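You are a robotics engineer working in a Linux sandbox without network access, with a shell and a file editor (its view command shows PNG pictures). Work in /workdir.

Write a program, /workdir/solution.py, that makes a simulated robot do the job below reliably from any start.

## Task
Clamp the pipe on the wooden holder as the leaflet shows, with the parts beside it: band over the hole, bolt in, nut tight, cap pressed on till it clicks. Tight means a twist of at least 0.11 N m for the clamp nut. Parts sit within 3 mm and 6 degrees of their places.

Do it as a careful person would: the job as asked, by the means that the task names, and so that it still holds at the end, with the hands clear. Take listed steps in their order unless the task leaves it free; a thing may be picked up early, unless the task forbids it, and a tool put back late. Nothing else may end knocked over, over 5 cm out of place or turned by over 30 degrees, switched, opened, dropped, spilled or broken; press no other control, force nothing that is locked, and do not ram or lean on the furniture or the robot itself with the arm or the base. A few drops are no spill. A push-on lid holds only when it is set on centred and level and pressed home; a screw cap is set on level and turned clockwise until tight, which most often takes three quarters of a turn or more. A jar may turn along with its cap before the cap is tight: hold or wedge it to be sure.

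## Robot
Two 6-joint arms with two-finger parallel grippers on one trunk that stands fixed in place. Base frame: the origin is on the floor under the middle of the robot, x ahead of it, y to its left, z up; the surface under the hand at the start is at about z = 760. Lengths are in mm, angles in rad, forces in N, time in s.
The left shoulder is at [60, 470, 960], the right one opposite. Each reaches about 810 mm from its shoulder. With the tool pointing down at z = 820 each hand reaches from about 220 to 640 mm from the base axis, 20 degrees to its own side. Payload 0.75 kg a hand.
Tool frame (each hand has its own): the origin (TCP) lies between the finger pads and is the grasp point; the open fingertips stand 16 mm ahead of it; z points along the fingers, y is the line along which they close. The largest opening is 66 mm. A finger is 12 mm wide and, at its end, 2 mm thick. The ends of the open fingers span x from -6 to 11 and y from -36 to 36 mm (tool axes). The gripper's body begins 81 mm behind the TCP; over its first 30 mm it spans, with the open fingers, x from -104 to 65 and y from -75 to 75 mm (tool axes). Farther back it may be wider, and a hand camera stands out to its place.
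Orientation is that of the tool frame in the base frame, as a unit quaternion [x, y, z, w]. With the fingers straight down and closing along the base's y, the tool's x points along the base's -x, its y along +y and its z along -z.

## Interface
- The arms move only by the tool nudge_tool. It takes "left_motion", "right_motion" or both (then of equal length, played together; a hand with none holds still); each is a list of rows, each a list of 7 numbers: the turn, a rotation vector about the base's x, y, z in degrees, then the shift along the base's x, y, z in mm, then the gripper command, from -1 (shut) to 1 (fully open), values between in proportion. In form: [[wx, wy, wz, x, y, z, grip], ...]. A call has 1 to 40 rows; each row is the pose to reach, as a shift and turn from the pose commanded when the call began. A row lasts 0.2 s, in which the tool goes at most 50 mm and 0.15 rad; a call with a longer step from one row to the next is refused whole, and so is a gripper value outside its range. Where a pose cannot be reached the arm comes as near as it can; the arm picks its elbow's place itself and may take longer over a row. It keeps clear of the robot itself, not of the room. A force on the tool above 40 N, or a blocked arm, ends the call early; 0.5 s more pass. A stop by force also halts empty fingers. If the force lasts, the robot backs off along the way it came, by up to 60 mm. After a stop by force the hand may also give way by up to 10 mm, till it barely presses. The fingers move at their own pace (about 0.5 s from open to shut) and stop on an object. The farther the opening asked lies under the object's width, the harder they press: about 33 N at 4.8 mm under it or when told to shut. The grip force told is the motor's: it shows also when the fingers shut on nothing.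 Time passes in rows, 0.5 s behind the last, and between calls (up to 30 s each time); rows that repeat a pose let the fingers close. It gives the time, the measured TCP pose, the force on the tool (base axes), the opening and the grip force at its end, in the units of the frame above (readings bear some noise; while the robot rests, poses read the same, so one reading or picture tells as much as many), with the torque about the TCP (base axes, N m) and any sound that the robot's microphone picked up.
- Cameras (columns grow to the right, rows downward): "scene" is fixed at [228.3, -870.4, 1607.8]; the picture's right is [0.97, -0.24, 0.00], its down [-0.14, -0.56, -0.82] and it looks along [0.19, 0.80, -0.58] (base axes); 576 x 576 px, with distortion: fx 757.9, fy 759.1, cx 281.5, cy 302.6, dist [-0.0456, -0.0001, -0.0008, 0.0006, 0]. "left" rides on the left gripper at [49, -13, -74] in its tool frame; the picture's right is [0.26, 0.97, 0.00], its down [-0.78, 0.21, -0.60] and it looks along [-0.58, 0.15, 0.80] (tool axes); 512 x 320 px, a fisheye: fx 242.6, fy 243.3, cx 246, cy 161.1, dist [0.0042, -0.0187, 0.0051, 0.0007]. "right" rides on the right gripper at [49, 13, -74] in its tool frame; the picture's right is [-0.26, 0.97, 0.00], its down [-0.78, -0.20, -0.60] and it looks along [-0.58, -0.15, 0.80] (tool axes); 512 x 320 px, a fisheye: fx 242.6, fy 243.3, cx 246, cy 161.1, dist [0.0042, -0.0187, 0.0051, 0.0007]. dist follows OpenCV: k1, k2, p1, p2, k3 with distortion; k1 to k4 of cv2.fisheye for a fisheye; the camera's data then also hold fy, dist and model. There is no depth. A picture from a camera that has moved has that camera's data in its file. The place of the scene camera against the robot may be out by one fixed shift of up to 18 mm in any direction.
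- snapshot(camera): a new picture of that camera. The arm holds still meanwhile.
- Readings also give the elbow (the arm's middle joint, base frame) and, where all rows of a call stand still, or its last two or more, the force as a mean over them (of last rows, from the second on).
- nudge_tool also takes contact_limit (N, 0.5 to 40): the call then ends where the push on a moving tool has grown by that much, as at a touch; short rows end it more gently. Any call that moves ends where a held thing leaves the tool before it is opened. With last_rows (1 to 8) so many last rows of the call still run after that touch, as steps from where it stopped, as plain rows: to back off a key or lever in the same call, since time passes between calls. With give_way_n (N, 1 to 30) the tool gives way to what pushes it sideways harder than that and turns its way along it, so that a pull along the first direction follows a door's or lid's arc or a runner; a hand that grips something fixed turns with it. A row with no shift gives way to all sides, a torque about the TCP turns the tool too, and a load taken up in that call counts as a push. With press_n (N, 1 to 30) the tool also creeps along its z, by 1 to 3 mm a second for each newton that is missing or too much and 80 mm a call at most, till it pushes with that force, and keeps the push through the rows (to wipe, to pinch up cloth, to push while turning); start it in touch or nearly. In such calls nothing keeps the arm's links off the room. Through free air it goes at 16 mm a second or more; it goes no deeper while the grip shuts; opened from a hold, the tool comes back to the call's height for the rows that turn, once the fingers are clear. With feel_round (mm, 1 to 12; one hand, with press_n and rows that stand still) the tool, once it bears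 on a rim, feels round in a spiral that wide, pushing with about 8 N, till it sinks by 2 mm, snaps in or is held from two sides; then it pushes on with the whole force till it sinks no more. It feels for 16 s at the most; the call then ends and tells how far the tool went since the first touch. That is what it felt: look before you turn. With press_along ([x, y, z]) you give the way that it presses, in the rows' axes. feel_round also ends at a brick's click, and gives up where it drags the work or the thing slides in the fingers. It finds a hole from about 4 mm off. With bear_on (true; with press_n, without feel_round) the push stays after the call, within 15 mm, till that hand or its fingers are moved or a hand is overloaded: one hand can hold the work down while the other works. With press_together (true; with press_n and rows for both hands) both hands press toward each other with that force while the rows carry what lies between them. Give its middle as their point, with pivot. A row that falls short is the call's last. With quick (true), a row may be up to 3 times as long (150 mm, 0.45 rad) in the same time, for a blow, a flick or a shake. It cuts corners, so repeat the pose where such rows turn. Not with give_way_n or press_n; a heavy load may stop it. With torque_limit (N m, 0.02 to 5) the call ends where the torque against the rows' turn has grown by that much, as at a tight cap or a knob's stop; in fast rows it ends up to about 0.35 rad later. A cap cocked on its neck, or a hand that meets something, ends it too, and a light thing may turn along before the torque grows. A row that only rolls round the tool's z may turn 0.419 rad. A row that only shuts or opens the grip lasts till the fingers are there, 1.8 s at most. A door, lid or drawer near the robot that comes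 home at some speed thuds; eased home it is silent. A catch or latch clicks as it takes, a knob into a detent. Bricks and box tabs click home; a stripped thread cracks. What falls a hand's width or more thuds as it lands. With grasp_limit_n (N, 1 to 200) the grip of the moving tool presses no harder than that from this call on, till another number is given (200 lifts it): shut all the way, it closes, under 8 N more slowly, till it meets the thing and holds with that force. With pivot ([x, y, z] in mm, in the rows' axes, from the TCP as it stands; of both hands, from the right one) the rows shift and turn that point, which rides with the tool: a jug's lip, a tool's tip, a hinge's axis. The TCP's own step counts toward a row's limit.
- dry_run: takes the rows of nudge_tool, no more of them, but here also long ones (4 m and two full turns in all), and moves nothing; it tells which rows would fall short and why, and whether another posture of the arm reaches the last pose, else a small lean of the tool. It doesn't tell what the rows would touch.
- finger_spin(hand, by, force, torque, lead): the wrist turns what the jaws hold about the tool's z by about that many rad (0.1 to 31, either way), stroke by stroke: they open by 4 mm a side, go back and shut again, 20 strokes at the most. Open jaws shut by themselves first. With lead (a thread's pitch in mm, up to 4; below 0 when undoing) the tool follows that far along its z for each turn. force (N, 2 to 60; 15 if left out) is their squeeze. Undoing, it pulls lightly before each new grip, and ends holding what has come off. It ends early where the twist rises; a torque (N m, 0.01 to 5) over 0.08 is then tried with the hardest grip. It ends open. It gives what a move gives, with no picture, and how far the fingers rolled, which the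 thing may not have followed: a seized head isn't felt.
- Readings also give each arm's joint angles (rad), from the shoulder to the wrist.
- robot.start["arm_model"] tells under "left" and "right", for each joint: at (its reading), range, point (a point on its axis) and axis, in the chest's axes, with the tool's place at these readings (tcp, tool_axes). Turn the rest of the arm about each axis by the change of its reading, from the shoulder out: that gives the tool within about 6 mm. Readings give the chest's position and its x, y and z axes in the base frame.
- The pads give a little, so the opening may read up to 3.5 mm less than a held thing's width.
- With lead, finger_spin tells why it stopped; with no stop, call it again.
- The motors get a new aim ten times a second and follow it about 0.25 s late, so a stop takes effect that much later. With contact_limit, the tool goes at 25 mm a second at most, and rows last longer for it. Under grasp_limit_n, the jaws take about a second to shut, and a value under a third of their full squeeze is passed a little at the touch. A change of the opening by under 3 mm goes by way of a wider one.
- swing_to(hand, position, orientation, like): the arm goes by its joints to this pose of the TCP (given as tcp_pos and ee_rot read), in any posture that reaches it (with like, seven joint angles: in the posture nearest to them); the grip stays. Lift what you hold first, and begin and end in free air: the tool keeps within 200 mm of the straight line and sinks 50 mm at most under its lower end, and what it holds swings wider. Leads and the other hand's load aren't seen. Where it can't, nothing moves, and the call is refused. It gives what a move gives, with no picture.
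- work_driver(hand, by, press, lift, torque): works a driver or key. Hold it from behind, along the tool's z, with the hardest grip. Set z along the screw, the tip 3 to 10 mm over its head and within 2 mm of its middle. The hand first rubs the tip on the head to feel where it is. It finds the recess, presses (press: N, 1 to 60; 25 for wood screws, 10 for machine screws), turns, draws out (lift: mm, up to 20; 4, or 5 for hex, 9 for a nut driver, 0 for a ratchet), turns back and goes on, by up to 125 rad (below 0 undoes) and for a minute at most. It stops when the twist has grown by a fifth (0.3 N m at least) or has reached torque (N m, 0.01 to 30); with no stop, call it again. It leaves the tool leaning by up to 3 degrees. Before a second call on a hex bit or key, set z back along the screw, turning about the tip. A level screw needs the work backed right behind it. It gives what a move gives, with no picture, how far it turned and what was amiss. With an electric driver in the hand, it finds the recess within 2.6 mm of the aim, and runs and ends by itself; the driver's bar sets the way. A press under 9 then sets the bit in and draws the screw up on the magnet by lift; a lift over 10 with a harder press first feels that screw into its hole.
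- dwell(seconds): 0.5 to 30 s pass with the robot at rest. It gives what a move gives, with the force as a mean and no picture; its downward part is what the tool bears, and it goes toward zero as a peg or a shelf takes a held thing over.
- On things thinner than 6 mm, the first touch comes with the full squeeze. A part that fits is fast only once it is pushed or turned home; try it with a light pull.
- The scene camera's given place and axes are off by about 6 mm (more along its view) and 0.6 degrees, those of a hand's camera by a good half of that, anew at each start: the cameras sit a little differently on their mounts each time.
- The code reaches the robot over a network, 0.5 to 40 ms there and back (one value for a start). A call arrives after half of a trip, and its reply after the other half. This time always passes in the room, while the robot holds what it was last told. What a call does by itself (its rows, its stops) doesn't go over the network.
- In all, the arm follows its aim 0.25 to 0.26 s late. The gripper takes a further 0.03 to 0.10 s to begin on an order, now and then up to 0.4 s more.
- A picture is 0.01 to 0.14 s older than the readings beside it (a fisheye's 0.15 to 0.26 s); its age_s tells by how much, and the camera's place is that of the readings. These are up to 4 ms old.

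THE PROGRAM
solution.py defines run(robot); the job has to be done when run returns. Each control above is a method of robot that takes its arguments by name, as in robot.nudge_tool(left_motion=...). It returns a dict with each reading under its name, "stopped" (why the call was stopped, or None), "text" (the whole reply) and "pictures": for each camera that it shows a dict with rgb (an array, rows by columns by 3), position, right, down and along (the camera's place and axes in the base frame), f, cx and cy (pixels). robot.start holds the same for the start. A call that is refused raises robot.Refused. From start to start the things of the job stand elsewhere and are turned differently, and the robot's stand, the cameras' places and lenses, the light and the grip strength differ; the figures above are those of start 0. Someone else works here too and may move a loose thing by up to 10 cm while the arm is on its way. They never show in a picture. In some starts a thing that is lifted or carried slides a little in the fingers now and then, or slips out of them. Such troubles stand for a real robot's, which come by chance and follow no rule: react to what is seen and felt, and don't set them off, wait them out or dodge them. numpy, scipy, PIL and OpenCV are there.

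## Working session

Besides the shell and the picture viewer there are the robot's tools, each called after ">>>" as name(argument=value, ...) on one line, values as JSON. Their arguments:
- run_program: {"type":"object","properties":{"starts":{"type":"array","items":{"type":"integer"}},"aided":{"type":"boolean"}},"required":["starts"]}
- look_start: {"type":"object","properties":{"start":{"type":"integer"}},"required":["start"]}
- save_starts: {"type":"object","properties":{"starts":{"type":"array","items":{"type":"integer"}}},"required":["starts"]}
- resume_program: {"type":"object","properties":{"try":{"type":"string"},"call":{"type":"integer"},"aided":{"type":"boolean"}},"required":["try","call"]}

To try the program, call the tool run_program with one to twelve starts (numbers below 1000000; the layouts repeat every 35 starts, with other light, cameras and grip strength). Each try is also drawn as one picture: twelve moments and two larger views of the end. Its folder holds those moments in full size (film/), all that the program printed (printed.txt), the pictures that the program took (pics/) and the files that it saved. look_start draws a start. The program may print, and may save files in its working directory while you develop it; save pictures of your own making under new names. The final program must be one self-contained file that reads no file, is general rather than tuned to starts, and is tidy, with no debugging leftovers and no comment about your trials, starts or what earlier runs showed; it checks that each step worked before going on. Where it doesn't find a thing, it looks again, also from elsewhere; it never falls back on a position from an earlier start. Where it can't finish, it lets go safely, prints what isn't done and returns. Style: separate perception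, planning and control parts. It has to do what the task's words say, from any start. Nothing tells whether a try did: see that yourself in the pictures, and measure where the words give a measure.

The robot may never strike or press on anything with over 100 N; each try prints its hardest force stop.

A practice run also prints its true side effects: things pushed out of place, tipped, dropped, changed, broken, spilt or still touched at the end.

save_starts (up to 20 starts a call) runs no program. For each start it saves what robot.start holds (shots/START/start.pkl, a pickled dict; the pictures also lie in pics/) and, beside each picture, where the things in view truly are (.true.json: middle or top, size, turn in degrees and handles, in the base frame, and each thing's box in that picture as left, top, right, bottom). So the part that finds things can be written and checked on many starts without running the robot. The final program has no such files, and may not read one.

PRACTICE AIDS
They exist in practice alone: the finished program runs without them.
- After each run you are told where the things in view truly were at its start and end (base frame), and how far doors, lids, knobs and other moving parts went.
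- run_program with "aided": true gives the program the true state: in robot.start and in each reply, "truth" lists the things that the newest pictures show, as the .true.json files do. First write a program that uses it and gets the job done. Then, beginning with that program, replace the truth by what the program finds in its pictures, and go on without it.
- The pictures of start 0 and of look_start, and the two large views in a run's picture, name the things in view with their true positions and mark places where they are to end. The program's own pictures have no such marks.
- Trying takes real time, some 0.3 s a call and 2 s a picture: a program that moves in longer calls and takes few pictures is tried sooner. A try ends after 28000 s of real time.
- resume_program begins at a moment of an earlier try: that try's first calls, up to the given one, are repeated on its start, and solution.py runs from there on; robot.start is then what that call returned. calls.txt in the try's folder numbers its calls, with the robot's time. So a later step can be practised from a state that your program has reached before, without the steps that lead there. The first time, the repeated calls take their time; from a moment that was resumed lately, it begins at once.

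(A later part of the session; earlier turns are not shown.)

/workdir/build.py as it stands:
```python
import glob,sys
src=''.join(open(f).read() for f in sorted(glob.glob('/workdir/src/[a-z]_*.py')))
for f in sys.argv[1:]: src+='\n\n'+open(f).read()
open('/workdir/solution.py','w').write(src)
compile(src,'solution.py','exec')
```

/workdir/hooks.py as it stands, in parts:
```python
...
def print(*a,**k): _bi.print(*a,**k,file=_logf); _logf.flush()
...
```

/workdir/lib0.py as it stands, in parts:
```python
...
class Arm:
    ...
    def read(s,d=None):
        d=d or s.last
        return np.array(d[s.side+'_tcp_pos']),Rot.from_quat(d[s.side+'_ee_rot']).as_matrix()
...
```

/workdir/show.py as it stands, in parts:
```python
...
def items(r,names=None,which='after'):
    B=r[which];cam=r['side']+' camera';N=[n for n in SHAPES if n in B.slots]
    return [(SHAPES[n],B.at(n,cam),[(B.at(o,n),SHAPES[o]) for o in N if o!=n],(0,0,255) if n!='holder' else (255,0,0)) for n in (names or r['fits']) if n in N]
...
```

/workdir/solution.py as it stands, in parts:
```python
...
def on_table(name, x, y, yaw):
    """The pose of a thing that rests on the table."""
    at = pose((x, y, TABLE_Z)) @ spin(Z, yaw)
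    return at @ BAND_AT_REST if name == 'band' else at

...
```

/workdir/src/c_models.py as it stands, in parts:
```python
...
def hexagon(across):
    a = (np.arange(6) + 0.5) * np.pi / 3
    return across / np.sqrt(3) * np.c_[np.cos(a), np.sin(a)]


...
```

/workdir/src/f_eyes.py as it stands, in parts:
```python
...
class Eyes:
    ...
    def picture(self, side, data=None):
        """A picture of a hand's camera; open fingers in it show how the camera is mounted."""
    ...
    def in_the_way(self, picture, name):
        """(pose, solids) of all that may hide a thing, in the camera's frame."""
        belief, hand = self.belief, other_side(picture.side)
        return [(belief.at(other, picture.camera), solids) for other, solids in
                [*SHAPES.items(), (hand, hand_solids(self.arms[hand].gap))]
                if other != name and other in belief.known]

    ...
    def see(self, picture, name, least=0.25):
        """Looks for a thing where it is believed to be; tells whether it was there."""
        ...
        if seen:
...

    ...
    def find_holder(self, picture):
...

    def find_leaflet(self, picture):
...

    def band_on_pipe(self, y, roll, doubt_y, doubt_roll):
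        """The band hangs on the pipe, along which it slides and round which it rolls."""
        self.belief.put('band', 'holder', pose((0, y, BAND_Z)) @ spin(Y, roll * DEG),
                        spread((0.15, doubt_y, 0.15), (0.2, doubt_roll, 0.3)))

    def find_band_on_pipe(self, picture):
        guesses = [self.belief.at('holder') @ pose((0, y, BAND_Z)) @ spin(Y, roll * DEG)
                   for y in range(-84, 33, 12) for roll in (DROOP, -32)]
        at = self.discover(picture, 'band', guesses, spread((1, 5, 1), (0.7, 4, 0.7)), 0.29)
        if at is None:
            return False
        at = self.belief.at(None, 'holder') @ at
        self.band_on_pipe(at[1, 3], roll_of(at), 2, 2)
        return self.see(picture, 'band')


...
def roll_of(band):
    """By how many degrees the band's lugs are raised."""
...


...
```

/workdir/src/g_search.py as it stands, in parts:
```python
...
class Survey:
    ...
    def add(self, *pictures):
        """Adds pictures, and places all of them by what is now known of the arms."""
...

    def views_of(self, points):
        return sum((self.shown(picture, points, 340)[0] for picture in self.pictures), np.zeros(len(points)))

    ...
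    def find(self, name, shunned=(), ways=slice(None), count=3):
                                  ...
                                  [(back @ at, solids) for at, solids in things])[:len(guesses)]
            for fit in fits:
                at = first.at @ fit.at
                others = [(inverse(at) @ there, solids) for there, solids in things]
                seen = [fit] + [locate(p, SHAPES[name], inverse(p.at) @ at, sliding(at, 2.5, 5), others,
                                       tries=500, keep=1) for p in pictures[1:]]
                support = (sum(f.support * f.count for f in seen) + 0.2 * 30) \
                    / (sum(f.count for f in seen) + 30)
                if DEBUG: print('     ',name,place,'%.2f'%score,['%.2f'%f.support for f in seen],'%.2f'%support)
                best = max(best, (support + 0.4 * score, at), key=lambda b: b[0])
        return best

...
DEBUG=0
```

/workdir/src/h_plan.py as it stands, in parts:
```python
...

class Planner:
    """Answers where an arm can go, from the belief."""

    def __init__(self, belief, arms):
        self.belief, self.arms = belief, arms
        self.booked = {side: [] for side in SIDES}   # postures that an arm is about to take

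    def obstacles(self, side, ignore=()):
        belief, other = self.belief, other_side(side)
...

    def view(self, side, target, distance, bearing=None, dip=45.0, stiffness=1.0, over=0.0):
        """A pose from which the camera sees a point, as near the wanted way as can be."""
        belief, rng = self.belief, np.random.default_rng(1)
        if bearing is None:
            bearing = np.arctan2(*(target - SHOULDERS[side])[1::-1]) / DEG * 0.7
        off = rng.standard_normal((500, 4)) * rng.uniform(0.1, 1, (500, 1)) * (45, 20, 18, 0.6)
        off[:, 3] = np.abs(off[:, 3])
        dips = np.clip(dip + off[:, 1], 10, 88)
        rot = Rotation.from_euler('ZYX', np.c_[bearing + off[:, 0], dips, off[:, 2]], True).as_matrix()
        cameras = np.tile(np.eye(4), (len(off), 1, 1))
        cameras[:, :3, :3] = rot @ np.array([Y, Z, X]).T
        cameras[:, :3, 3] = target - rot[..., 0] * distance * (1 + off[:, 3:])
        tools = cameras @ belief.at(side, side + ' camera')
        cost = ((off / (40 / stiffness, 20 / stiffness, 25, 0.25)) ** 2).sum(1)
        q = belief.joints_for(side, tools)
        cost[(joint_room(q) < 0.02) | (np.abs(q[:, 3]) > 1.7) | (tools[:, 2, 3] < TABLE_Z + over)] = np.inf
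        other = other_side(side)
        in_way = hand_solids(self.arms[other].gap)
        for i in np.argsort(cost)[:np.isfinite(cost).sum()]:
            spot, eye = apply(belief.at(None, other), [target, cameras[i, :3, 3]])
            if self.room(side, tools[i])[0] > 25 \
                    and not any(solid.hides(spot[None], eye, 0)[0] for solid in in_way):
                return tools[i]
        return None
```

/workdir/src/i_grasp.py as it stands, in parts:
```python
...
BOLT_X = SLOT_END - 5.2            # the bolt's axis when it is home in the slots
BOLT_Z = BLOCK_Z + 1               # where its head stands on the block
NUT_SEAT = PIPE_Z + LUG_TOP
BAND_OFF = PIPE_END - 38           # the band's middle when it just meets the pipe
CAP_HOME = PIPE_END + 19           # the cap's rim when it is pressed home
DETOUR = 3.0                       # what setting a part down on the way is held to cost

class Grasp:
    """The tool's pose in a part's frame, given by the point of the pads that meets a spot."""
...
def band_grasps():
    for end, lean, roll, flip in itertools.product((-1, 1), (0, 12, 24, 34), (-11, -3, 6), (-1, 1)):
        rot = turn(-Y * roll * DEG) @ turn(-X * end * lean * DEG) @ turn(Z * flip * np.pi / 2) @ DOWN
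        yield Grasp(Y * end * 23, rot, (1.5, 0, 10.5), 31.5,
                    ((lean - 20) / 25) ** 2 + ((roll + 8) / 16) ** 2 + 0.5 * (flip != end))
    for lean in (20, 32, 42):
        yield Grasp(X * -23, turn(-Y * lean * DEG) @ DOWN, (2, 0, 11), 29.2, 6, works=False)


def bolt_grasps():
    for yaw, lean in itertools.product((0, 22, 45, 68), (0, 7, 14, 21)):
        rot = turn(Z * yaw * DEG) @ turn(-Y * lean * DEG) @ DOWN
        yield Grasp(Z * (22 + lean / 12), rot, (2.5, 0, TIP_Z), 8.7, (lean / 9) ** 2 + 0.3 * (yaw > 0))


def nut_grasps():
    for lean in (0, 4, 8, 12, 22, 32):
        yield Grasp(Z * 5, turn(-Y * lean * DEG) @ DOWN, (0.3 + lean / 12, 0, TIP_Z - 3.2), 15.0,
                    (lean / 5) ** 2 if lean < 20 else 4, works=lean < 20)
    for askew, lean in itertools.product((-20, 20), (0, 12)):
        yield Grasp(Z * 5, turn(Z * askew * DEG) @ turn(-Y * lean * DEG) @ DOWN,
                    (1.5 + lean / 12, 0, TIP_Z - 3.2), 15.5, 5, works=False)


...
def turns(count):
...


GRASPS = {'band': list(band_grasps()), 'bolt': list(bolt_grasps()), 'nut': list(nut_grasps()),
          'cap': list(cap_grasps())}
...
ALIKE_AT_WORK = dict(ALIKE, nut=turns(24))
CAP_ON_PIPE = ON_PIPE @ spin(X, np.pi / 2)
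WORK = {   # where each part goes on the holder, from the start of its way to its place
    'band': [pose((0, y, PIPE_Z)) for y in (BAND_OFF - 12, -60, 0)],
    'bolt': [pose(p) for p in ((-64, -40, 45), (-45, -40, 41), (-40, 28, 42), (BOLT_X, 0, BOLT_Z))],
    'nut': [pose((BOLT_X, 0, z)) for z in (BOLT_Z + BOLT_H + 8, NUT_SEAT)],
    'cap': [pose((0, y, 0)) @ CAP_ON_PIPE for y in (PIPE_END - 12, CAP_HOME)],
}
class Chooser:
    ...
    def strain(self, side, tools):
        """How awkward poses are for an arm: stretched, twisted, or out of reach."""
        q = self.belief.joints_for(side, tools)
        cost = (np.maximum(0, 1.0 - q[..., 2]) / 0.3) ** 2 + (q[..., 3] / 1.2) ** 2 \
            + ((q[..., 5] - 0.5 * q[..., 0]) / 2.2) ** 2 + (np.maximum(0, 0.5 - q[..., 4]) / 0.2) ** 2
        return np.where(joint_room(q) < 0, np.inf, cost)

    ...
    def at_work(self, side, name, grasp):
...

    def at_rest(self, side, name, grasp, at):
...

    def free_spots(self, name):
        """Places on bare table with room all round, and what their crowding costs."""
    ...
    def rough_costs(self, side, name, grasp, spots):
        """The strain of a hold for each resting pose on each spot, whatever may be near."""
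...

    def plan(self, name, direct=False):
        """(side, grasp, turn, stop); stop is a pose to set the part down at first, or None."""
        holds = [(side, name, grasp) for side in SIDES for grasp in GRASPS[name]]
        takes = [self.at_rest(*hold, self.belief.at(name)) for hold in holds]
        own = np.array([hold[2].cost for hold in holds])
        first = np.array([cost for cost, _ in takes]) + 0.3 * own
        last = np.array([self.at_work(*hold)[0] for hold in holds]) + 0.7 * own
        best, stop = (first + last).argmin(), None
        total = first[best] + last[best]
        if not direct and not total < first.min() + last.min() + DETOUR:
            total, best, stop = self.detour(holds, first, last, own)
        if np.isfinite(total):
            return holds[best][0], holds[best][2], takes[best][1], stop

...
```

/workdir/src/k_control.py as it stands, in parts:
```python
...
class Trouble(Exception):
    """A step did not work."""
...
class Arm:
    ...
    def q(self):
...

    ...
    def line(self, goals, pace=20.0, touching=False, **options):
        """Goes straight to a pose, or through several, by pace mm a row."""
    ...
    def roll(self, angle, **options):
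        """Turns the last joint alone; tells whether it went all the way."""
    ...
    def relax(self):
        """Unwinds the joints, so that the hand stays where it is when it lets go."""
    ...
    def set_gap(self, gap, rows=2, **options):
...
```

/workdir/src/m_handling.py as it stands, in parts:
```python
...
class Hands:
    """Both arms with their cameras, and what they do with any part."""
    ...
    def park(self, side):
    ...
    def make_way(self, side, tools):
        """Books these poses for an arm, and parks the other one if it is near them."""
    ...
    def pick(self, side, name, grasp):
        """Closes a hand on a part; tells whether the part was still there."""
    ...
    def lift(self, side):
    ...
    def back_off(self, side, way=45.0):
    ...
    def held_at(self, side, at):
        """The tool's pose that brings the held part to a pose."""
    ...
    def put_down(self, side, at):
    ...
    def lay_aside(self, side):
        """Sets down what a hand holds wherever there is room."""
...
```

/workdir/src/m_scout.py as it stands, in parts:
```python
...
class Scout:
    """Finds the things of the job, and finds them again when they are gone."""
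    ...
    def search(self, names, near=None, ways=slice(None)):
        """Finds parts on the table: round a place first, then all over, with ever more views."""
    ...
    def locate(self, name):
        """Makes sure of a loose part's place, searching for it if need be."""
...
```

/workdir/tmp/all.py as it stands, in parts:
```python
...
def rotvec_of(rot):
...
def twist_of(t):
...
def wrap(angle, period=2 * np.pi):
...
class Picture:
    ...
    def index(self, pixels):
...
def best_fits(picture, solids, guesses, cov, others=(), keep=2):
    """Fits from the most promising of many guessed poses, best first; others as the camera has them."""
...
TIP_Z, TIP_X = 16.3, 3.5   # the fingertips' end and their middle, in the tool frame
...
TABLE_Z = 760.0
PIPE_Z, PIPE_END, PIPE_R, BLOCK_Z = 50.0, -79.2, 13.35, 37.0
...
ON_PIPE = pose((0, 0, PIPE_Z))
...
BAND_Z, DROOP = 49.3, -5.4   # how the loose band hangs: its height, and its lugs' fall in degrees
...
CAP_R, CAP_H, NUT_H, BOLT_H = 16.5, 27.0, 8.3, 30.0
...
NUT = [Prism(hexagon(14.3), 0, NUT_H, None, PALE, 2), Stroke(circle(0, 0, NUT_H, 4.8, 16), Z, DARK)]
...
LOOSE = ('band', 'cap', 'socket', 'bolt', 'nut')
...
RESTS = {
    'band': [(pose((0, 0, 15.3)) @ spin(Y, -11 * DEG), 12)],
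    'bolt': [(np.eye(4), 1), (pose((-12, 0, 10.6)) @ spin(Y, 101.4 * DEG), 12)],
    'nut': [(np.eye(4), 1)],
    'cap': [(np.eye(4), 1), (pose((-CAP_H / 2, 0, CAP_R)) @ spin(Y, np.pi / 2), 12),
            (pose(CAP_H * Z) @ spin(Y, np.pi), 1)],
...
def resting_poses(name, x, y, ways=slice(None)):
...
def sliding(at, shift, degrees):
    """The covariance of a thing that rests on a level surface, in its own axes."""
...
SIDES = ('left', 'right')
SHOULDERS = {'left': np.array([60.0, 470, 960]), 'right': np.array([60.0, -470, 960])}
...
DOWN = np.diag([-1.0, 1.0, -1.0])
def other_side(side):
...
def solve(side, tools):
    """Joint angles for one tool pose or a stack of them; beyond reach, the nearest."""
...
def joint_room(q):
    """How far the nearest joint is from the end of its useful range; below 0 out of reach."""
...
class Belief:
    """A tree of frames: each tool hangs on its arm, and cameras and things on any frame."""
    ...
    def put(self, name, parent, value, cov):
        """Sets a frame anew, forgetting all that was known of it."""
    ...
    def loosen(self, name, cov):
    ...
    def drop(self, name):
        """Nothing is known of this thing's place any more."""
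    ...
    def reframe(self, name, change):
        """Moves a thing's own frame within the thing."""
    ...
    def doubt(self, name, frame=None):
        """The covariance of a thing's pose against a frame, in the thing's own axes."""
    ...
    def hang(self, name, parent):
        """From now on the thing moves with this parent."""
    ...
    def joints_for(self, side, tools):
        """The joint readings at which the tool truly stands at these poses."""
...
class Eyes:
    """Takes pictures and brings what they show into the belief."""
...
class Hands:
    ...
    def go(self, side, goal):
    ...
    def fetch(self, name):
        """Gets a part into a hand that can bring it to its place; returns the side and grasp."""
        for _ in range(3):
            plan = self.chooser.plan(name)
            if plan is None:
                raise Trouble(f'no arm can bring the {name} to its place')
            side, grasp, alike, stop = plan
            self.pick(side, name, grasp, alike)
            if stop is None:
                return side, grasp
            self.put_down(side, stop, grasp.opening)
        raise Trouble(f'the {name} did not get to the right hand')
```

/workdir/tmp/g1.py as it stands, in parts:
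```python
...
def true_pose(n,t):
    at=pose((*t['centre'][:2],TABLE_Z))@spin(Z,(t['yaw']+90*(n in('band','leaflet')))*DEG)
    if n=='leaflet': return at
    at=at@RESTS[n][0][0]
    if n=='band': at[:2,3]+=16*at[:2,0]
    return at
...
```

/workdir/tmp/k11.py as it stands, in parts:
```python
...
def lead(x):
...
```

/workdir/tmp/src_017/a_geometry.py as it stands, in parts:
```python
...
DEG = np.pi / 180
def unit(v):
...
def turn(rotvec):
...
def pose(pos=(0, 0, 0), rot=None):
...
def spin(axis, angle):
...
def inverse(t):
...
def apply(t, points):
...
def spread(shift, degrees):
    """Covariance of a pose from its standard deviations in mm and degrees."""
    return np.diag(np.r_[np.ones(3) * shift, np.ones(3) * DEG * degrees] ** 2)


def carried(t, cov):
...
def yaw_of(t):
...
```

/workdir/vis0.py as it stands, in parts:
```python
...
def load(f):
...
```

```bash
cd /workdir && python3 - <<'EOF'
def sub(p,a,b):
    s=open(p).read();assert a in s,(p,a);open(p,'w').write(s.replace(a,b))
sub('src/f_eyes.py','''    def band_on_pipe(self''','''    def on_table(self, name, at, shift, degrees):
        """A part rests on the table at about this pose."""
        self.belief.put(name, 'holder', self.belief.at(None, 'holder') @ at, sliding(at, shift, degrees))

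    def find_flats(self, picture):
        """Finds how the nut is turned, whatever was thought of that before."""
        at = self.belief.at('nut', picture.camera)
        cov = 1.5 * self.belief.doubt('nut', picture.camera)
        cov[5], cov[:, 5] = 0, 0
        guesses = [at @ spin(Z, angle * DEG) for angle in (-30, -15, 0, 15)]
        fit = best_fits(picture, NUT, guesses, cov + spread(0.3, (0, 0, 6)),
                        self.in_the_way(picture, 'nut'), 4)[0]
        self.belief.reframe('nut', spin(Z, yaw_of(inverse(at) @ fit.at)))
        self.belief.loosen('nut', spread(0, (0, 0, 4)))

    def band_on_pipe(self''')
sub('src/a_geometry.py',"np.ones(3) * DEG * degrees]","np.ones(3) * DEG * degrees]") 
sub('src/g_search.py','''    def views_of(self''','''    def open_places(self):
        """Points of the table where a loose part may lie."""
        points = self.cells[6::12, 6::12].reshape(-1, 2)
        points = np.c_[points, np.full(len(points), TABLE_Z + 10)]
        x, y, _ = apply(self.belief.at(None, 'holder'), points).T
        taken = (x > -62) & (x < 60) & (y > -110) & (y < 150)
        if 'leaflet' in self.belief.known:
            x, y, _ = apply(self.belief.at(None, 'leaflet'), points).T
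            taken |= (x > -85) & (y > -150)
        return points[~taken]

    def views_of(self''')
sub('src/g_search.py',"                if DEBUG: print('     ',name,place,'%.2f'%score,['%.2f'%f.support for f in seen],'%.2f'%support)\n","")
sub('src/g_search.py',"DEBUG=0\n","")
sub('src/h_plan.py','''    def view(self, side, target, distance, bearing=None, dip=45.0, stiffness=1.0, over=0.0):''','''    def view(self, side, target, distance, bearing, dip, stiffness=1.0, over=30.0):''')
sub('src/h_plan.py','''        if bearing is None:
            bearing = np.arctan2(*(target - SHOULDERS[side])[1::-1]) / DEG * 0.7
''','')
sub('src/h_plan.py','''class Planner:''','''def easy_bearing(side, target):
    """The direction, in degrees, in which an arm looks at a point with least strain."""
    return 0.7 * np.arctan2(*(target - SHOULDERS[side])[1::-1]) / DEG


class Planner:''')
sub('src/i_grasp.py','''        q = self.belief.joints_for(side, tools)
        cost = (np''','''        q = solve(side, tools)
        cost = (np''')
sub('src/i_grasp.py','''        return np.where(joint_room(q) < 0, np.inf, cost)''','''        beyond = np.maximum(0, -joint_room(q))
        return np.where(beyond > 0.08, np.inf, cost + 150 * beyond)''')
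sub('src/i_grasp.py','''    def plan(self, name, direct=False):''','''    def as_held(self, side, name, width):
        at = self.belief.at(side, name)
        return Grasp(at[:3, 3], at[:3, :3], np.zeros(3), width, 0)

    def free_place(self, side, name, width):
        """A pose on bare table at which a hand can set down the part that it holds, or None."""
        grasp, (spots, crowding) = self.as_held(side, name, width), self.free_spots(name)
        poses = [at for spot in spots for at in resting_poses(name, *spot)]
        if not poses:
            return None
        unusual = [4 * (way > 0) for way, (_, count) in enumerate(RESTS[name]) for _ in range(count)]
        costs = self.rough_costs(side, name, grasp, spots) + np.add.outer(crowding, unusual).ravel()
        for i in np.argsort(costs)[:40]:
            cost, alike = self.at_rest(side, name, grasp, poses[i])
            if np.isfinite(cost):
                return poses[i] @ alike
        return None

    def plan(self, name, direct=False):''')
sub('src/i_grasp.py','''        yield Grasp(Z * (22 + lean / 12), rot, (2.5, 0, TIP_Z), 8.7, (lean / 9) ** 2 + 0.3 * (yaw > 0))
''','''        yield Grasp(Z * (22 + lean / 12), rot, (2.5, 0, TIP_Z), 8.7, (lean / 9) ** 2 + 0.3 * (yaw > 0))
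    for lean in (50, 60):
        yield Grasp(Z * 18, turn(-Y * lean * DEG) @ DOWN, (2.5, 0, TIP_Z - 3), 8.7, 5, works=False)
''')
sub('src/i_grasp.py','''WORK = {   # where each part goes on the holder, from the start of its way to its place
    'band': [pose((0, y, PIPE_Z)) for y in (BAND_OFF - 12, -60, 0)],
''','''NOSE = 13   # by how many degrees a mouth is tipped down to be hooked over the pipe's end
MOUTHS = {'band': pose(38 * Y), 'cap': spin(X, -np.pi / 2)}   # each with its y out of the part


def on_pipe(name, depth, rise=0.0, nose=0.0):
    """A part with its mouth so far over the pipe's end, raised, and tipped down."""
    return pose((0, PIPE_END + depth, PIPE_Z + rise)) @ spin(X, -nose * DEG) @ inverse(MOUTHS[name])


WORK = {   # where each part goes on the holder, from the start of its way to its place
    'band': [on_pipe('band', -12, 2, NOSE), pose((0, -60, PIPE_Z)), ON_PIPE],
''')
sub('src/i_grasp.py','''    'cap': [pose((0, y, 0)) @ CAP_ON_PIPE for y in (PIPE_END - 12, CAP_HOME)],''','''    'cap': [on_pipe('cap', -12, 2, NOSE), on_pipe('cap', CAP_DEPTH)],''')
sub('src/i_grasp.py','''CAP_ON_PIPE = ON_PIPE @ spin(X, np.pi / 2)
''','')
sub('src/i_grasp.py','''BAND_OFF = PIPE_END - 38           # the band's middle when it just meets the pipe
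CAP_HOME = PIPE_END + 19           # the cap's rim when it is pressed home
''','''CAP_DEPTH = 18.6                   # how far the cap goes over the pipe
''')
sub('src/i_grasp.py',"turn(Z * flip * np.pi / 2) @ DOWN","turn(Z * flip * np.pi / 2) @ DOWN")
EOF
grep -n "def spread" -A3 src/a_geometry.py
cat > src/n_job.py <<'EOF'

# ======================================================================================
# The job
# ======================================================================================

AWAY = {'band': -Y, 'bolt': -X, 'nut': Z, 'cap': -Y}   # how each part comes off the holder again
WATCH = {   # what the other hand looks at: the point, the dip, and the bearings of left and right
    'band': ((0, PIPE_END + 10, PIPE_Z), 30, (-45, 30)),
    'bolt': ((-45, -20, 45), 20, (-40, 60)),
    'nut': ((BOLT_X, 0, 62), 20, (-40, 60)),
    'cap': ((0, PIPE_END, PIPE_Z), 30, (-45, 30)),
}


class Fitting:
    """A part in one hand on its way to its place, while the other hand's camera watches.

    Places are poses of the part in the holder's frame.
    """

    def __init__(self, hands, side, name, turn_of_part):
        self.hands, self.belief, self.eyes = hands, hands.belief, hands.eyes
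        self.side, self.arm, self.name, self.turn = side, hands.arms[side], name, turn_of_part
        self.watched = False

    @property
    def at(self):
        return self.belief.at(self.name, 'holder') @ inverse(self.turn)

    def tool(self, place):
        return self.hands.held_at(self.side, self.belief.at('holder') @ place @ self.turn)

    def approach(self, place):
        self.hands.make_way(self.side, [self.tool(p) for p in (place, *WORK[self.name])])
        self.hands.go(self.side, self.tool(place))
        self.look()

    def watch(self, point=None, distance=175, dip=None):
        usual_point, usual_dip, bearings = WATCH[self.name]
        side = other_side(self.side)
        self.watched = self.hands.view(
            side, apply(self.belief.at('holder'), usual_point if point is None else point), distance,
            bearing=bearings[SIDES.index(side)], dip=dip or usual_dip, stiffness=2)

    def move(self, places, pace, **how):
        tools = [self.tool(place) for place in np.reshape(places, (-1, 4, 4))]
        if not self.arm.line(tools, pace, **{'rest': 1, **how}):
            raise Trouble(f'the {self.name} ran into something')

    def settle(self, place, within):
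        nose = self.belief.at(self.name, self.side) @ MOUTHS.get(self.name, np.eye(4))
        self.arm.settle(self.tool(place), within, nose[:3, 3])

    def look(self, *names):
        """Takes pictures of the part, which may have slid a little, and of other things."""
        if self.arm.holding:
            self.belief.loosen(self.name, spread(0.3, 1.0))
        sides = [self.side] + [other_side(self.side)] * self.watched
        return {name for side in sides for name in self.eyes.look(side, 'holder', *names, self.name)}

    def back_out(self):
        away = AWAY[self.name]
        way = away @ (WORK[self.name][0][:3, 3] - self.at[:3, 3])
        if way > -5:
            self.arm.relax()
            self.move(pose((way + 5) * away) @ self.at, 4)

    def let_go(self, opening, way=45.0):
        self.hands.let_go(self.side, opening)
        self.hands.back_off(self.side, way)


class Job:
    """The four steps of the leaflet, each of which checks its work and can be tried again."""

    def __init__(self, robot):
        self.hands = Hands(robot)
        self.belief, self.eyes, self.scout = self.hands.belief, self.hands.eyes, Scout(self.hands)
        self.done, self.mounted, self.work = [], set(), None

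    def place_of(self, name):
        return self.belief.at(name, 'holder')

    @property
    def band_y(self):
        return self.place_of('band')[1, 3]

    def look_round(self):
        self.scout.find_holder()
        self.scout.find_leaflet()
        self.hands.chooser.bare = self.scout.search(LOOSE, ways=slice(0, 1)).bare

    def fetch(self, name):
        """Gets a part into a hand that can bring it to its place."""
        hands, chooser, mounted = self.hands, self.hands.chooser, name in self.mounted
        for _ in range(7):
            if not mounted:
                self.scout.locate(name)
            plan = chooser.plan(name, direct=mounted)
            if plan is None:
                raise Trouble(f'no arm can bring the {name} to its place')
            side, grasp, alike, stop = plan
            self.belief.reframe(name, alike)
            if not hands.pick(side, name, grasp):
                continue
            if not mounted:
                hands.lift(side)
            if stop is not None:
                hands.put_down(side, stop)
                continue
            cost, turn_of_part = chooser.at_work(side, name, chooser.as_held(side, name, grasp.width))
            if np.isfinite(cost) or mounted:
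                self.work = Fitting(hands, side, name, np.eye(4) if mounted else turn_of_part)
                return self.work
            hands.lay_aside(side)
        raise Trouble(f'the {name} did not get into the right hand')

    def slip_on(self, work):
        """Hooks a part's upper lip over the pipe's end, levels the part and pushes it on."""
        def place(*how):
            return on_pipe(work.name, *how)

        work.approach(place(-16, 2, NOSE))
        work.watch()
        for _ in range(4):
            work.look()
            work.move(place(-8, 1.5, NOSE), 4)
            work.settle(place(-7, 1.5, NOSE), 1.0)
            work.look()
            work.settle(place(-6, 1.5, NOSE), 0.8)
            work.move([place(2, 1.5, NOSE), place(5, -2, NOSE - 1), place(9, -1.5, 4), place(17, -0.5)],
                      2, touching=True)
            work.look()
            if (work.at @ MOUTHS[work.name])[1, 3] > PIPE_END + 9:
                return
            work.move(place(-9, 1.5, NOSE), 4, touching=True)
        raise Trouble(f'the {work.name} did not go onto the pipe')

    # ---- the band ----

    def fit_band(self):
        work = self.fetch('band')
        if 'band' in self.mounted:
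            work.watch()
        else:
            self.slip_on(work)
            self.mounted.add('band')
        work.move(pose((0, max(self.band_y, -55), PIPE_Z - 0.5)) @ spin(Y, 2 * DEG), 5, touching=True)
        y = 0.0
        for _ in range(5):
            work.look()
            if abs(self.band_y) < 1.0:
                break
            y -= 0.8 * self.band_y * (self.band_y > -20)
            work.move(pose((0, y, PIPE_Z - 0.5)), 5, touching=True, rest=2)
        self.hands.let_go(work.side, 45)
        self.eyes.band_on_pipe(self.band_y, DROOP, 1.0, 1.0)
        self.hands.back_off(work.side)
        if 'band' not in work.look() or abs(self.band_y) > 2.7:
            raise Trouble('the band is not over the hole')

    # ---- the bolt ----
    # The loose band's lower lug lies on the block, so that the bolt's head cannot get under it
    # there. The band is therefore pushed to the block's edge, hooked from below, and brought back.

    def fit_bolt(self):
        work = self.fetch('bolt')
        work.approach(pose((-48, -10, 85)))
        self.square_neck(work)
        work.watch()
        self.shove_band(work)
        self.hook_band(work)
        self.carry_band(work)
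        self.hands.let_go(work.side, 24)
        self.mounted.add('bolt')
        self.eyes.bolt_in_slot(work.at[0, 3], work.turn)
        work.arm.line(pose(32 * Z) @ work.arm.tool, 6, rest=1)
        work.look('band')

    def square_neck(self, work):
        """Shows the bolt to the other camera, to learn how its square neck is turned."""
        work.watch((-48, -10, 92), 125, 12)
        pictures = []
        for angle in (-28, 28, 0):
            work.move(pose((-48, -10, 85)) @ spin(Z, angle * DEG), 20, rest=2)
            pictures.append(self.eyes.picture(other_side(work.side)))
            self.eyes.see(pictures[-1], 'holder')
            self.eyes.see(pictures[-1], 'bolt')

    def shove_band(self, work):
        work.move([pose((-41, self.band_y + 28, z)) for z in (70, 45)], 6)
        work.look('band')
        work.settle(pose((-41, self.band_y + 28, 43)), 1.5)
        y = -13.0
        for _ in range(6):
            if self.band_y < -36.3:
                return
            work.move(pose((-41, y, 43)), 4 if self.band_y > -25 else 1.5, rest=2)
            self.eyes.band_on_pipe(min(self.band_y, work.at[1, 3] - 19.4), DROOP, 2, 1)
            work.look('band')
            y = work.at[1, 3] - 37.7 - self.band_y
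        raise Trouble('the band did not slide')

    def hook_band(self, work):
        """Brings the bolt's head up under the lower lug, and its neck into the slot."""
        y = self.band_y
        work.move([pose(p) for p in ((-43, y + 27, 43), (-64, y + 27, 44), (-64, -40, 44))], 6)
        for _ in range(3):
            work.move(pose((-63, -40, 32)), 4)
            work.settle(pose((-60, -40, 31)), 1.0)
            work.look('band')
            y = min(-39.5, self.band_y - 0.5)
            work.settle(pose((-56, y, 30.5)), 0.8)
            work.move(pose((-50, y, 31)), 1.5)
            self.belief.loosen('band', spread((0, 1, 0), 0))
            work.look('band')
            work.move([pose((-49, y, 34)), pose((-48, self.band_y, 41))], 1.5)
            self.eyes.band_on_pipe(self.band_y, 0, 1, 4)
            work.look('band')
            if roll_of(self.place_of('band')) > DROOP + 2.5 and self.wriggle(work, -42, 41.5):
                return
            work.move(pose((-64, self.band_y, 42)), 3)
            self.eyes.band_on_pipe(self.band_y, DROOP, 2, 1)
        raise Trouble('the bolt did not get under the lug')

    def wriggle(self, work, x, z):
        """Pushes the bolt along the slot, turning it to and fro where its neck sticks."""
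        for reach in (0, 7, 14, 24, 45):
            y, start = self.band_y, work.at[0, 3]
            if reach:
                push = min(x, start + 4)
                work.move([pose((push, y, z)) @ spin(Z, k * reach * DEG) for k in (0, 1, -1, 0)], 5)
            work.move(pose((x, y, z)), 1.5)
            self.eyes.band_on_pipe(y, 1, 1, 3)
            work.look('band')
            if work.at[0, 3] > x - 2.5:
                return True
        return False

    def carry_band(self, work):
        for _ in range(5):
            y = work.at[1, 3] - self.band_y
            if abs(self.band_y) < 0.9:
                break
            far = abs(self.band_y) > 10
            work.move(pose((-42, y - 2 * far, 42 if far else 41)), 3 if far else 1)
            self.eyes.band_on_pipe(work.at[1, 3] - y, 2, 1.5, 3)
            work.look('band')
        if abs(self.band_y) > 2.7:
            raise Trouble('the band did not come along with the bolt')
        if not self.wriggle(work, BOLT_X + 0.5, BOLT_Z + 1):
            raise Trouble('the bolt did not go to the end of the slot')
        work.move(pose((BOLT_X + 2, self.band_y, BOLT_Z - 1)), 1, touching=True, rest=2)
        self.belief.loosen('band', spread((0, 0.5, 0), (0, 2, 0)))
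        work.look('band')

    # ---- the nut ----

    def fit_nut(self):
        if 'nut' not in self.mounted:
            self.start_nut(self.fetch('nut'))
        Spanner(self.work).tighten()
        self.work.arm.line(pose(35 * Z) @ self.work.arm.tool, 6, rest=1)
        self.work.look('band')

    def start_nut(self, work):
        def place(height):
            return pose((*apply(self.place_of('bolt'), BOLT_H * Z)[:2], BOLT_Z + BOLT_H + height))

        work.approach(place(25))
        Spanner(work).book()
        work.watch()
        work.look('band', 'bolt')
        work.move(place(9), 4)
        work.settle(place(7), 1.0)
        work.look('band', 'bolt')
        work.settle(place(3), 0.5)
        work.move(place(-4), 1.5, touching=True, rest=2)
        work.look('band')
        Spanner(work).start()
        self.mounted.add('nut')

    # ---- the cap ----

    def fit_cap(self):
        work = self.fetch('cap')
        self.slip_on(work)
        work.move(on_pipe('cap', CAP_DEPTH + 4), 2, touching=True, rest=2)
        if not self.press_cap(work):
            raise Trouble('the cap did not click')
        self.mounted.add('cap')
        work.let_go(50, 60)
        work.look()

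    def press_cap(self, work):
        along = self.belief.at('holder')[:3, 1]
        for push in (6, 10, 14, 18, 22, 26, 30, 34):
            ran = work.arm.push(push * along, self.belief.at('cap')[:3, 3])
            if work.arm.heard:
                return True
            if not ran:
                break
        return False

    # ---- the whole ----

    def recover(self):
        """After a step went wrong: frees both hands and brings them out of the way."""
        hands, work = self.hands, self.work
        for side, arm in hands.arms.items():
            name = arm.holding
            if name and arm.gap < 3:
                arm.holding = None
                self.belief.hang(name, 'holder')
                arm.set_gap(30, 1)
                if name not in self.mounted:
                    self.belief.drop(name)
            elif name in self.mounted:
                hands.let_go(side, arm.gap + 12)
            elif name:
                if work and work.name == name:
                    work.back_out()
                hands.lay_aside(side)
            if not name or name in self.mounted or name not in self.belief.known:
                arm.set_gap(max(arm.gap + 4, 24))
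                hands.back_off(side)
        self.work = None
        self.withdraw()

    def withdraw(self):
        self.hands.planner.booked = {side: [] for side in SIDES}
        for side in SIDES:
            self.hands.park(side)

    def run(self):
        steps = {'band': self.fit_band, 'bolt': self.fit_bolt, 'nut': self.fit_nut, 'cap': self.fit_cap}
        self.look_round()
        for name, step in steps.items():
            for _ in range(3):
                try:
                    step()
                    self.done.append(name)
                    break
                except Trouble as trouble:
                    print(f'{name}: {trouble}')
                    self.recover()
            else:
                break
        self.withdraw()


def run(robot):
    Job(robot).run()
EOF
cat > src/m_spanner.py <<'EOF'

# ======================================================================================
# Control: running the nut down with the fingers
# ======================================================================================

PITCH = 1.59
FLAT = np.pi / 3
TIGHT = 0.22   # N m over the wrist's own friction


class Spanner:
    """Turns the nut stroke by stroke with the last joint, the hand standing over the bolt's place."""

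    def __init__(self, work):
        self.work, self.arm, self.belief = work, work.arm, work.belief
        self.lean = next((lean for lean in range(0, 14, 2)
                          if solve(work.side, self.stance(NUT_SEAT, lean))[2] > 0.6), 14)
        self.stroke = FLAT * (5 if self.lean < 3 else 3 if self.lean < 7 else 2)

    def stance(self, height, lean, like=DOWN):
        """The tool's pose for a nut at this height, rolled like another pose."""
        spot = apply(self.belief.at('holder'), (BOLT_X, 0, height + 4.5))
        across = unit(np.cross(Z, spot - SHOULDERS[self.arm.side]))
        rot = turn(-across * lean * DEG) @ DOWN
        return pose(spot, rot) @ spin(Z, yaw_of(rot.T @ like)) @ pose((2.2 - TIP_Z) * Z)

    def book(self):
        """Keeps the other arm away from all that the hand sweeps."""
        side, tool = self.arm.side, self.stance(NUT_SEAT + 5, self.lean)
        self.work.hands.make_way(side, tool @ turns(8))

    @property
    def middle(self):
        """The last joint's angle at which the fingers close across the hand's lean."""
        return 0.0

    @property
    def height(self):
        return self.belief.at('nut', 'holder')[2, 3]

    def start(self):
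        """Turns the nut, which is pressed on the bolt's end, onto the thread, and lets go."""
        arm, work = self.arm, self.work
        half = self.stroke / 2
        back, forth = max(-half, -2.7 - arm.q[5]), min(half, 2.7 - arm.q[5])
        arm.roll(back)
        arm.roll(forth - back, torque_limit=0.25)
        work.look('band')
        work.hands.let_go(work.side, 22)
        work.eyes.nut_on_bolt(self.height, yaw_of(self.belief.at('nut', 'holder')))
        work.look('band')

    def take_hold(self, force):
        arm = self.arm
        arm.roll(-FLAT * np.round((arm.q[5] + self.stroke / 2) / FLAT - 0.3))
        goal = self.stance(self.height, self.lean, arm.tool[:3, :3])
        arm.settle(goal, 1.0, tries=5)
        return arm.set_gap(0, 6, grasp_limit_n=force)

    def release(self, turned):
        arm = self.arm
        arm.relax()
        arm.set_gap(22, grasp_limit_n=200)
        self.work.eyes.nut_on_bolt(max(NUT_SEAT, self.height - PITCH * turned / (2 * np.pi)),
                                   yaw_of(self.belief.at(arm.side, 'holder') @ pose(rot=DOWN)))

    def tighten(self):
        arm = self.arm
        for count in range(int(20 * np.pi / self.stroke) + 3):
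            if not 11 < self.take_hold(15) < 19:
                raise Trouble('the fingers did not find the nut')
            before = arm.q[5]
            free = arm.roll(min(self.stroke, 2.9 - before), torque_limit=0.15)
            if not free and self.height < NUT_SEAT + 2.5 and self.wrench():
                self.release(arm.q[5] - before)
                return
            self.release(arm.q[5] - before)
            self.work.eyes.band_on_pipe(0, 0, 1.5, 1.5)
            self.work.look('band')
        raise Trouble('the nut did not get tight')

    def wrench(self):
        arm = self.arm
        arm.set_gap(0, 3, grasp_limit_n=200)
        for _ in range(25):
            if arm.q[5] > 3.0:
                return False
            arm.roll(2 * DEG)
            if arm.twist > TIGHT + 0.08:
                return True
        return False
EOF
python3 - <<'EOF'
def sub(p,a,b):
    s=open(p).read();assert a in s,(p,a);open(p,'w').write(s.replace(a,b))
sub('/workdir/src/f_eyes.py','''    def find_band_on_pipe(''','''    def bolt_in_slot(self, x, turn_of_bolt):
        """The bolt stands on the block, with its neck in the band's slot."""
        at = pose((x, 0, BLOCK_Z + 1 - BAND_Z)) @ turn_of_bolt
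        self.belief.put('bolt', 'band', at, carried(inverse(turn_of_bolt), spread((1, 0.3, 0.3), (0.7, 1, 1))))

    def nut_on_bolt(self, height, yaw):
        """The nut is on the bolt's thread, at this height and turn against the holder."""
        bolt = self.belief.at('bolt', 'holder')
        at = pose((height - bolt[2, 3]) * Z) @ spin(Z, yaw - yaw_of(bolt))
        self.belief.put('nut', 'bolt', at, spread((0.3, 0.3, 0.7), (0.5, 0.5, 4)))

    def find_band_on_pipe(''')
EOF
```

```text
73:def spread(shift, degrees):
74-    """Covariance of a pose from its standard deviations in mm and degrees."""
75-    return np.diag(np.r_[np.ones(3) * shift, np.ones(3) * DEG * degrees] ** 2)
76-
```

```bash
cd /workdir && python3 - <<'EOF'
def sub(p,a,b):
    s=open(p).read();assert a in s,(p,a);open(p,'w').write(s.replace(a,b))
sub('src/c_models.py',"    a = (np.arange(6) + 0.5) * np.pi / 3\n","    a = np.arange(6) * np.pi / 3\n")
sub('src/i_grasp.py',"TIP_Z - 3.2), 15.0,","TIP_Z - 3.2), 14.0,")
sub('src/i_grasp.py',"TIP_Z - 3.2), 15.5, 5","TIP_Z - 3.2), 15.0, 5")
sub('tmp/g1.py',"(t['yaw']+90*(n in('band','leaflet')))","(t['yaw']+90*(n in('band','leaflet','nut')))")
sub('src/n_job.py',"""        self.mounted.add('bolt')
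""","""        self.mounted.add('bolt')
        self.eyes.band_on_pipe(self.band_y, 0, 0.7, 0.7)
""")
sub('src/m_spanner.py','''    @property
    def middle(self):
        """The last joint's angle at which the fingers close across the hand's lean."""
        return 0.0

''','')
EOF
cat > hooks.py <<'EOF'
# ---------------- dev hooks ----------------
import pickle as _pk, copy as _copy, time as _time, json as _json, traceback as _tb
np.set_printoptions(precision=2,suppress=True,linewidth=200)
import builtins as _bi
_logf=open('log.txt','w')
def print(*a,**k): _bi.print(*a,**k,file=_logf); _logf.flush()
_D=dict(grip={},log=[],pics=[],truth={},fresh=set(),calls=0,wall={},H=None,t0=_time.time(),lay=None,moved={})
_NAMES=dict(band='steel band clamp',bolt='short carriage bolt',nut='clamp nut',cap='white end cap',socket='tall socket',leaflet='clamp leaflet')
_BACK={v:k for k,v in _NAMES.items()}
def _v(v,f='%.1f'): return '('+' '.join(f%x for x in v)+')'
def _tw(t): d=twist_of(t); return _v(d[:3])+_v(d[3:]/DEG)
class _Robot:
    def __init__(s,r):
        _D['log'].append(('start',{},{a:b for a,b in r.start.items() if a not in('pictures','truth')})); s._r=r; s.start=r.start; s.Refused=r.Refused; s._note(r.start)
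        if 'nut' in _D['truth']:
            HT=_json.load(open('/workdir/holder_true.json'))
            for k in HT:
                tt=[t for c in('scene','left','right') for t in _json.load(open(f'/workdir/shots/{k}/pics/000_{c}.true.json'))['things'] if t['name']=='clamp nut']
                if np.allclose(tt[0]['centre'],_D['truth']['nut']['centre'],atol=1.5): _D['lay']=int(k);_D['H']=np.r_[HT[k][:2],760];print('LAYOUT',k,HT[k][:2])
    def _note(s,rep):
        if rep.get('truth') is not None: _D['fresh']=set()
        for t in rep.get('truth',[]) or []:
            n=_BACK.get(t['name'],t['name']);o=_D['truth'].get(n);B=_D.get('B')
            if o and B and np.linalg.norm(np.subtract(o['centre'],t['centre']))>8 and n not in _D['grip'] and B.parents.get(n)=='holder': print('  MOVED',n,o['centre'],'->',t['centre'],t['yaw'],t['tilt'],'at #%d'%_D['calls'])
            _D['truth'][n]=t;_D['fresh'].add(n)
            if B and B.parents.get(n)=='holder': _D['grip'].pop(n,None)
    def __getattr__(s,k):
        f=getattr(s._r,k)
        def g(**kw):
            _D['calls']+=1;t=_time.time()
            rep=f(**kw); t=_time.time()-t; s._note(rep); _D['log'].append((k,kw,{a:b for a,b in rep.items() if a not in('pictures','truth')},t))
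            w=_D['wall'].setdefault(k,[0,0]);w[0]+=1;w[1]+=t
            head=' '.join(l for l in rep['text'].split('\n') if not l.startswith(('time_s','left_','right_','chest')) and 'joints allow a turn' not in l and 'stops so far' not in l)
            if k!='snapshot' and (rep['stopped'] or head): print('  #%d %s: %s'%(_D['calls'],k,head[:300].replace('\n',' ')))
            return rep
        return g
_MID=dict(band=(-16,0,0),bolt=(0,0,15),nut=(0,0,4.15),cap=(0,0,13.5),socket=(0,0,32),leaflet=(0,0,94))
def _state(B,n):
    h=B.at(n,'holder');c=apply(h,_MID[n]);x=_v(h[:3,3])
    x+=' r%.1f y%.0f'%(roll_of(h),yaw_of(h)/DEG) if n=='band' else ' t%.0f y%.0f'%(np.arccos(np.clip(h[2,2],-1,1))/DEG,yaw_of(h)/DEG)
    if n in _D['fresh'] and _D['H'] is not None:
        t=_D['truth'][n];x+=' E'+_v(c-(t['centre']-_D['H']))+' T t%d y%d'%(t['tilt'],t['yaw']+90*(n in('band','nut','leaflet')))
    if B.parents[n] in SIDES and n in _D['grip']: x+=' slip'+_v(twist_of(inverse(_D['grip'][n])@B.at(n,B.parents[n]))*[1,1,1,57,57,57],'%.0f')
    return x
_pic0=Eyes.picture
def _picture(self,side,data=None):
    _D['B']=self.belief
    data=data or self.robot.snapshot(camera=side)['pictures'][side]
    p=_pic0(self,side,data); p.no=_D['calls']
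    p.rec=dict(no=p.no,side=side,data=data,gap=self.arms[side].gap,gaps={s:a.gap for s,a in self.arms.items()},before=_copy.deepcopy(self.belief),after=_copy.deepcopy(self.belief),fits={},truth={k:_D['truth'][k] for k in _D['fresh']},where=[f.name for f in _tb.extract_stack()[-7:-1]])
    _D['pics'].append(p.rec); return p
Eyes.picture=_picture
_fit0=Eyes.fit
def _fit(self,picture,name,*a,**k):
    f=_fit0(self,picture,name,*a,**k); picture.rec['fits'][name]=f; return f
Eyes.fit=_fit
_see0=Eyes.see
def _see(self,picture,name,*a,**k):
    pre=self.belief.at(name,picture.camera); ok=_see0(self,picture,name,*a,**k); f=picture.rec['fits'].get(name)
    d=twist_of(inverse(pre)@self.belief.at(name,picture.camera));B=self.belief
    if name!='holder' or not ok or np.linalg.norm(d[:3])>2.5: print('  #%d %s %s %s %.2f n%d d%.1f/%.0f %s'%(picture.no,picture.side[0],name,'ok' if ok else 'NO',f.support,f.count,np.linalg.norm(d[:3]),np.linalg.norm(d[3:])/DEG,'' if name=='holder' else _state(B,name)))
    picture.rec['after']=_copy.deepcopy(self.belief); return ok
Eyes.see=_see
def _save(): _pk.dump(_D['log'],open('calls.pkl','wb'));_pk.dump([dict(r,before=r['before'].__dict__,after=r['after'].__dict__,fits={k:v.__dict__ for k,v in r['fits'].items()}) for r in _D['pics']],open('pics.pkl','wb'))
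_hang0=Belief.hang
def _hang(self,name,parent):
    _hang0(self,name,parent)
    if parent in SIDES: _D['grip'][name]=self.at(name,parent)
Belief.hang=_hang
def _wrap(cls,k,show,before=None):
    f=getattr(cls,k)
    def g(self,*a,**kw):
        if before: print('%s #%d t%.0f'%(before(self,*a,**kw),_D['calls'],_time.time()-_D['t0']))
        n=_D['calls'];r=f(self,*a,**kw);t=show and show(self,r,_D['calls']-n,*a,**kw)
        if t: print('  #%d %s %s'%(_D['calls'],k,t))
        return r
    setattr(cls,k,g)
def _err(s,goal):
    goal=np.reshape(goal,(-1,4,4))[-1]
    return _v(s.tool[:3,3]-goal[:3,3])+_v(rotvec_of(s.tool[:3,:3]@goal[:3,:3].T)/DEG)+' F'+_v(s.force,'%.0f')
def _tip(s): return _v(apply(s.belief.at(s.side,'holder'),(0,0,TIP_Z)))
_wrap(Arm,'settle',lambda s,r,n,goal,*a,**k:'%s %s n%d q2 %.2f %s'%(s.side[0],r,n,s.q[2],_err(s,goal)) if n>0 and (not r or n>4) else '')
_wrap(Arm,'line',lambda s,r,n,goal,*a,**k:'%s %s'%(s.side[0],_err(s,goal)) if k.get('touching') else '')
_wrap(Arm,'set_gap',lambda s,r,n,gap,*a,**k:'%s %.1f f %.1f'%(s.side[0],r,s.reply[s.side+'_finger_force']) if gap==0 or abs(r-gap)>2 else '')
_wrap(Arm,'roll',lambda s,r,n,a,**k:'%.0f %s q5 %.3f lag %.0f M %.2f gap %.1f tip%s F%s'%(a/DEG,r,s.q[5],1000*s.lead[5],s.twist,s.gap,_tip(s),_v(s.force,'%.0f')))
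_wrap(Arm,'push',lambda s,r,n,f,*a,**k:'%s F%s tip%s lead%s'%(_v(f,'%.0f'),_v(s.force,'%.0f'),_tip(s),_v(s.lead*1000,'%.0f')) if np.any(f) else '')
_wrap(Survey,'find',lambda s,r,n,name,*a,**k:'%s %.2f %s n%d'%(name,r[0],None if r[1] is None else (_v((s.belief.at(None,'holder')@r[1])[:3,3],'%.0f'),'T',name in _D['truth'] and _D['H'] is not None and _v(_D['truth'][name]['centre']-_D['H'],'%.0f')),len(s.pictures)))
_wrap(Chooser,'plan',lambda s,r,n,name,*a,**k:'%s %s'%(name,r and (r[0],GRASPS[name].index(r[1]),r[3] is not None and _v((s.belief.at(None,'holder')@r[3])[:3,3],'%.0f'))))
for _c,_ks in ((Job,'look_round fit_band fit_bolt fit_nut fit_cap recover slip_on square_neck shove_band hook_band carry_band start_nut press_cap'),(Scout,'search inspect'),(Hands,'pick put_down lay_aside'),(Spanner,'tighten wrench')):
    for _k in _ks.split():
        if hasattr(_c,_k): _wrap(_c,_k,None,lambda s,*a,_k=_k,**k:_k.upper()+' '+' '.join(x for x in a if isinstance(x,str)))
_run0=run
def run(robot):
    try: _run0(_Robot(robot))
    except Exception: print(_tb.format_exc());raise
    finally:
        print('END calls',_D['calls'],'wall %.0f cpu %.0f'%(_time.time()-_D['t0'],_time.process_time()),{k:(v[0],round(v[1])) for k,v in _D['wall'].items()});_save()
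EOF
cat > x8.py <<'EOF'
_sn0=Job.square_neck
def _sn(self,work):
    _sn0(self,work);B=self.belief
    d=wrap(_D['truth']['bolt']['yaw']*DEG-yaw_of(B.at('bolt')),np.pi/2);print('NECK error of table views %.1f'%(-d/DEG))
    B.reframe('bolt',spin(Z,d))
    c,t=self.hands.chooser.at_work(work.side,'bolt',self.hands.chooser.as_held(work.side,'bolt',9));print('  cost',c)
    if t is not None: work.turn=t
Job.square_neck=_sn
_w0=Spanner.wrench
def _wr(self):
    global TIGHT
    TIGHT=(0.22,0.35,0.5,0.9)[_D['lay']%4];print('TIGHT',TIGHT)
    r=_w0(self);return r or self.arm.q[5]<3
Spanner.wrench=_wr
EOF
python3 build.py hooks.py x8.py && ./py tmp/g1.py 2 6 5 19 25 14 4
```

```text
 2 [517.  10.] | r14 q1.78 w0.53 c4.0 | r11 q1.48 w0.70 c1.0 | l3 q1.11 w0.66 c1.3 | r11 q1.14 w1.08 c1.8 1s
 6 [467. -40.] | r12 q1.07 w1.07 c1.3 | r9 q1.87 w0.90 c0.1 | l6 q1.05 >[-180   60] r0 q1.13 w0.81 c0.4 | r10 q0.98 w1.56 c2.6 1s
 5 [467.  10.] | r15 q1.70 w0.97 c1.4 | r14 q1.62 w0.74 c3.3 | r2 q1.96 w0.69 c1.1 | r11 q1.15 w1.38 c2.1 1s
19 [467.  10.] | r15 q1.55 w0.97 c1.4 | r10 q1.95 w0.75 c0.7 | r2 q1.51 w0.69 c1.1 | r11 q1.41 w1.38 c2.1 1s
25 [567. 160.] | r16 q0.78 >[ -30 -210] l38 q0.56 w0.59 c3.4 | l1 q1.10 w0.92 c0.1 | l0 q1.69 w0.84 c0.3 | r5 q0.97 w0.86 c6.0 2s
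14 [517. 210.] | l35 q0.83 w1.29 c2.5 | l0 q1.34 w1.29 c0.0 | l0 q1.55 w1.36 c0.0 | l4 q1.07 w0.70 c3.7 1s
 4 [567. 210.] | r49 q0.85 >[-150 -150] l38 q1.74 w0.88 c1.8 | l0 q1.56 w0.99 c0.0 | l7 q1.73 >[-150    0] l0 q1.70 w1.07 c0.0 | l4 q0.92 >[-187   12]LYING l2 q1.80 w1.23 c0.8 3s
```

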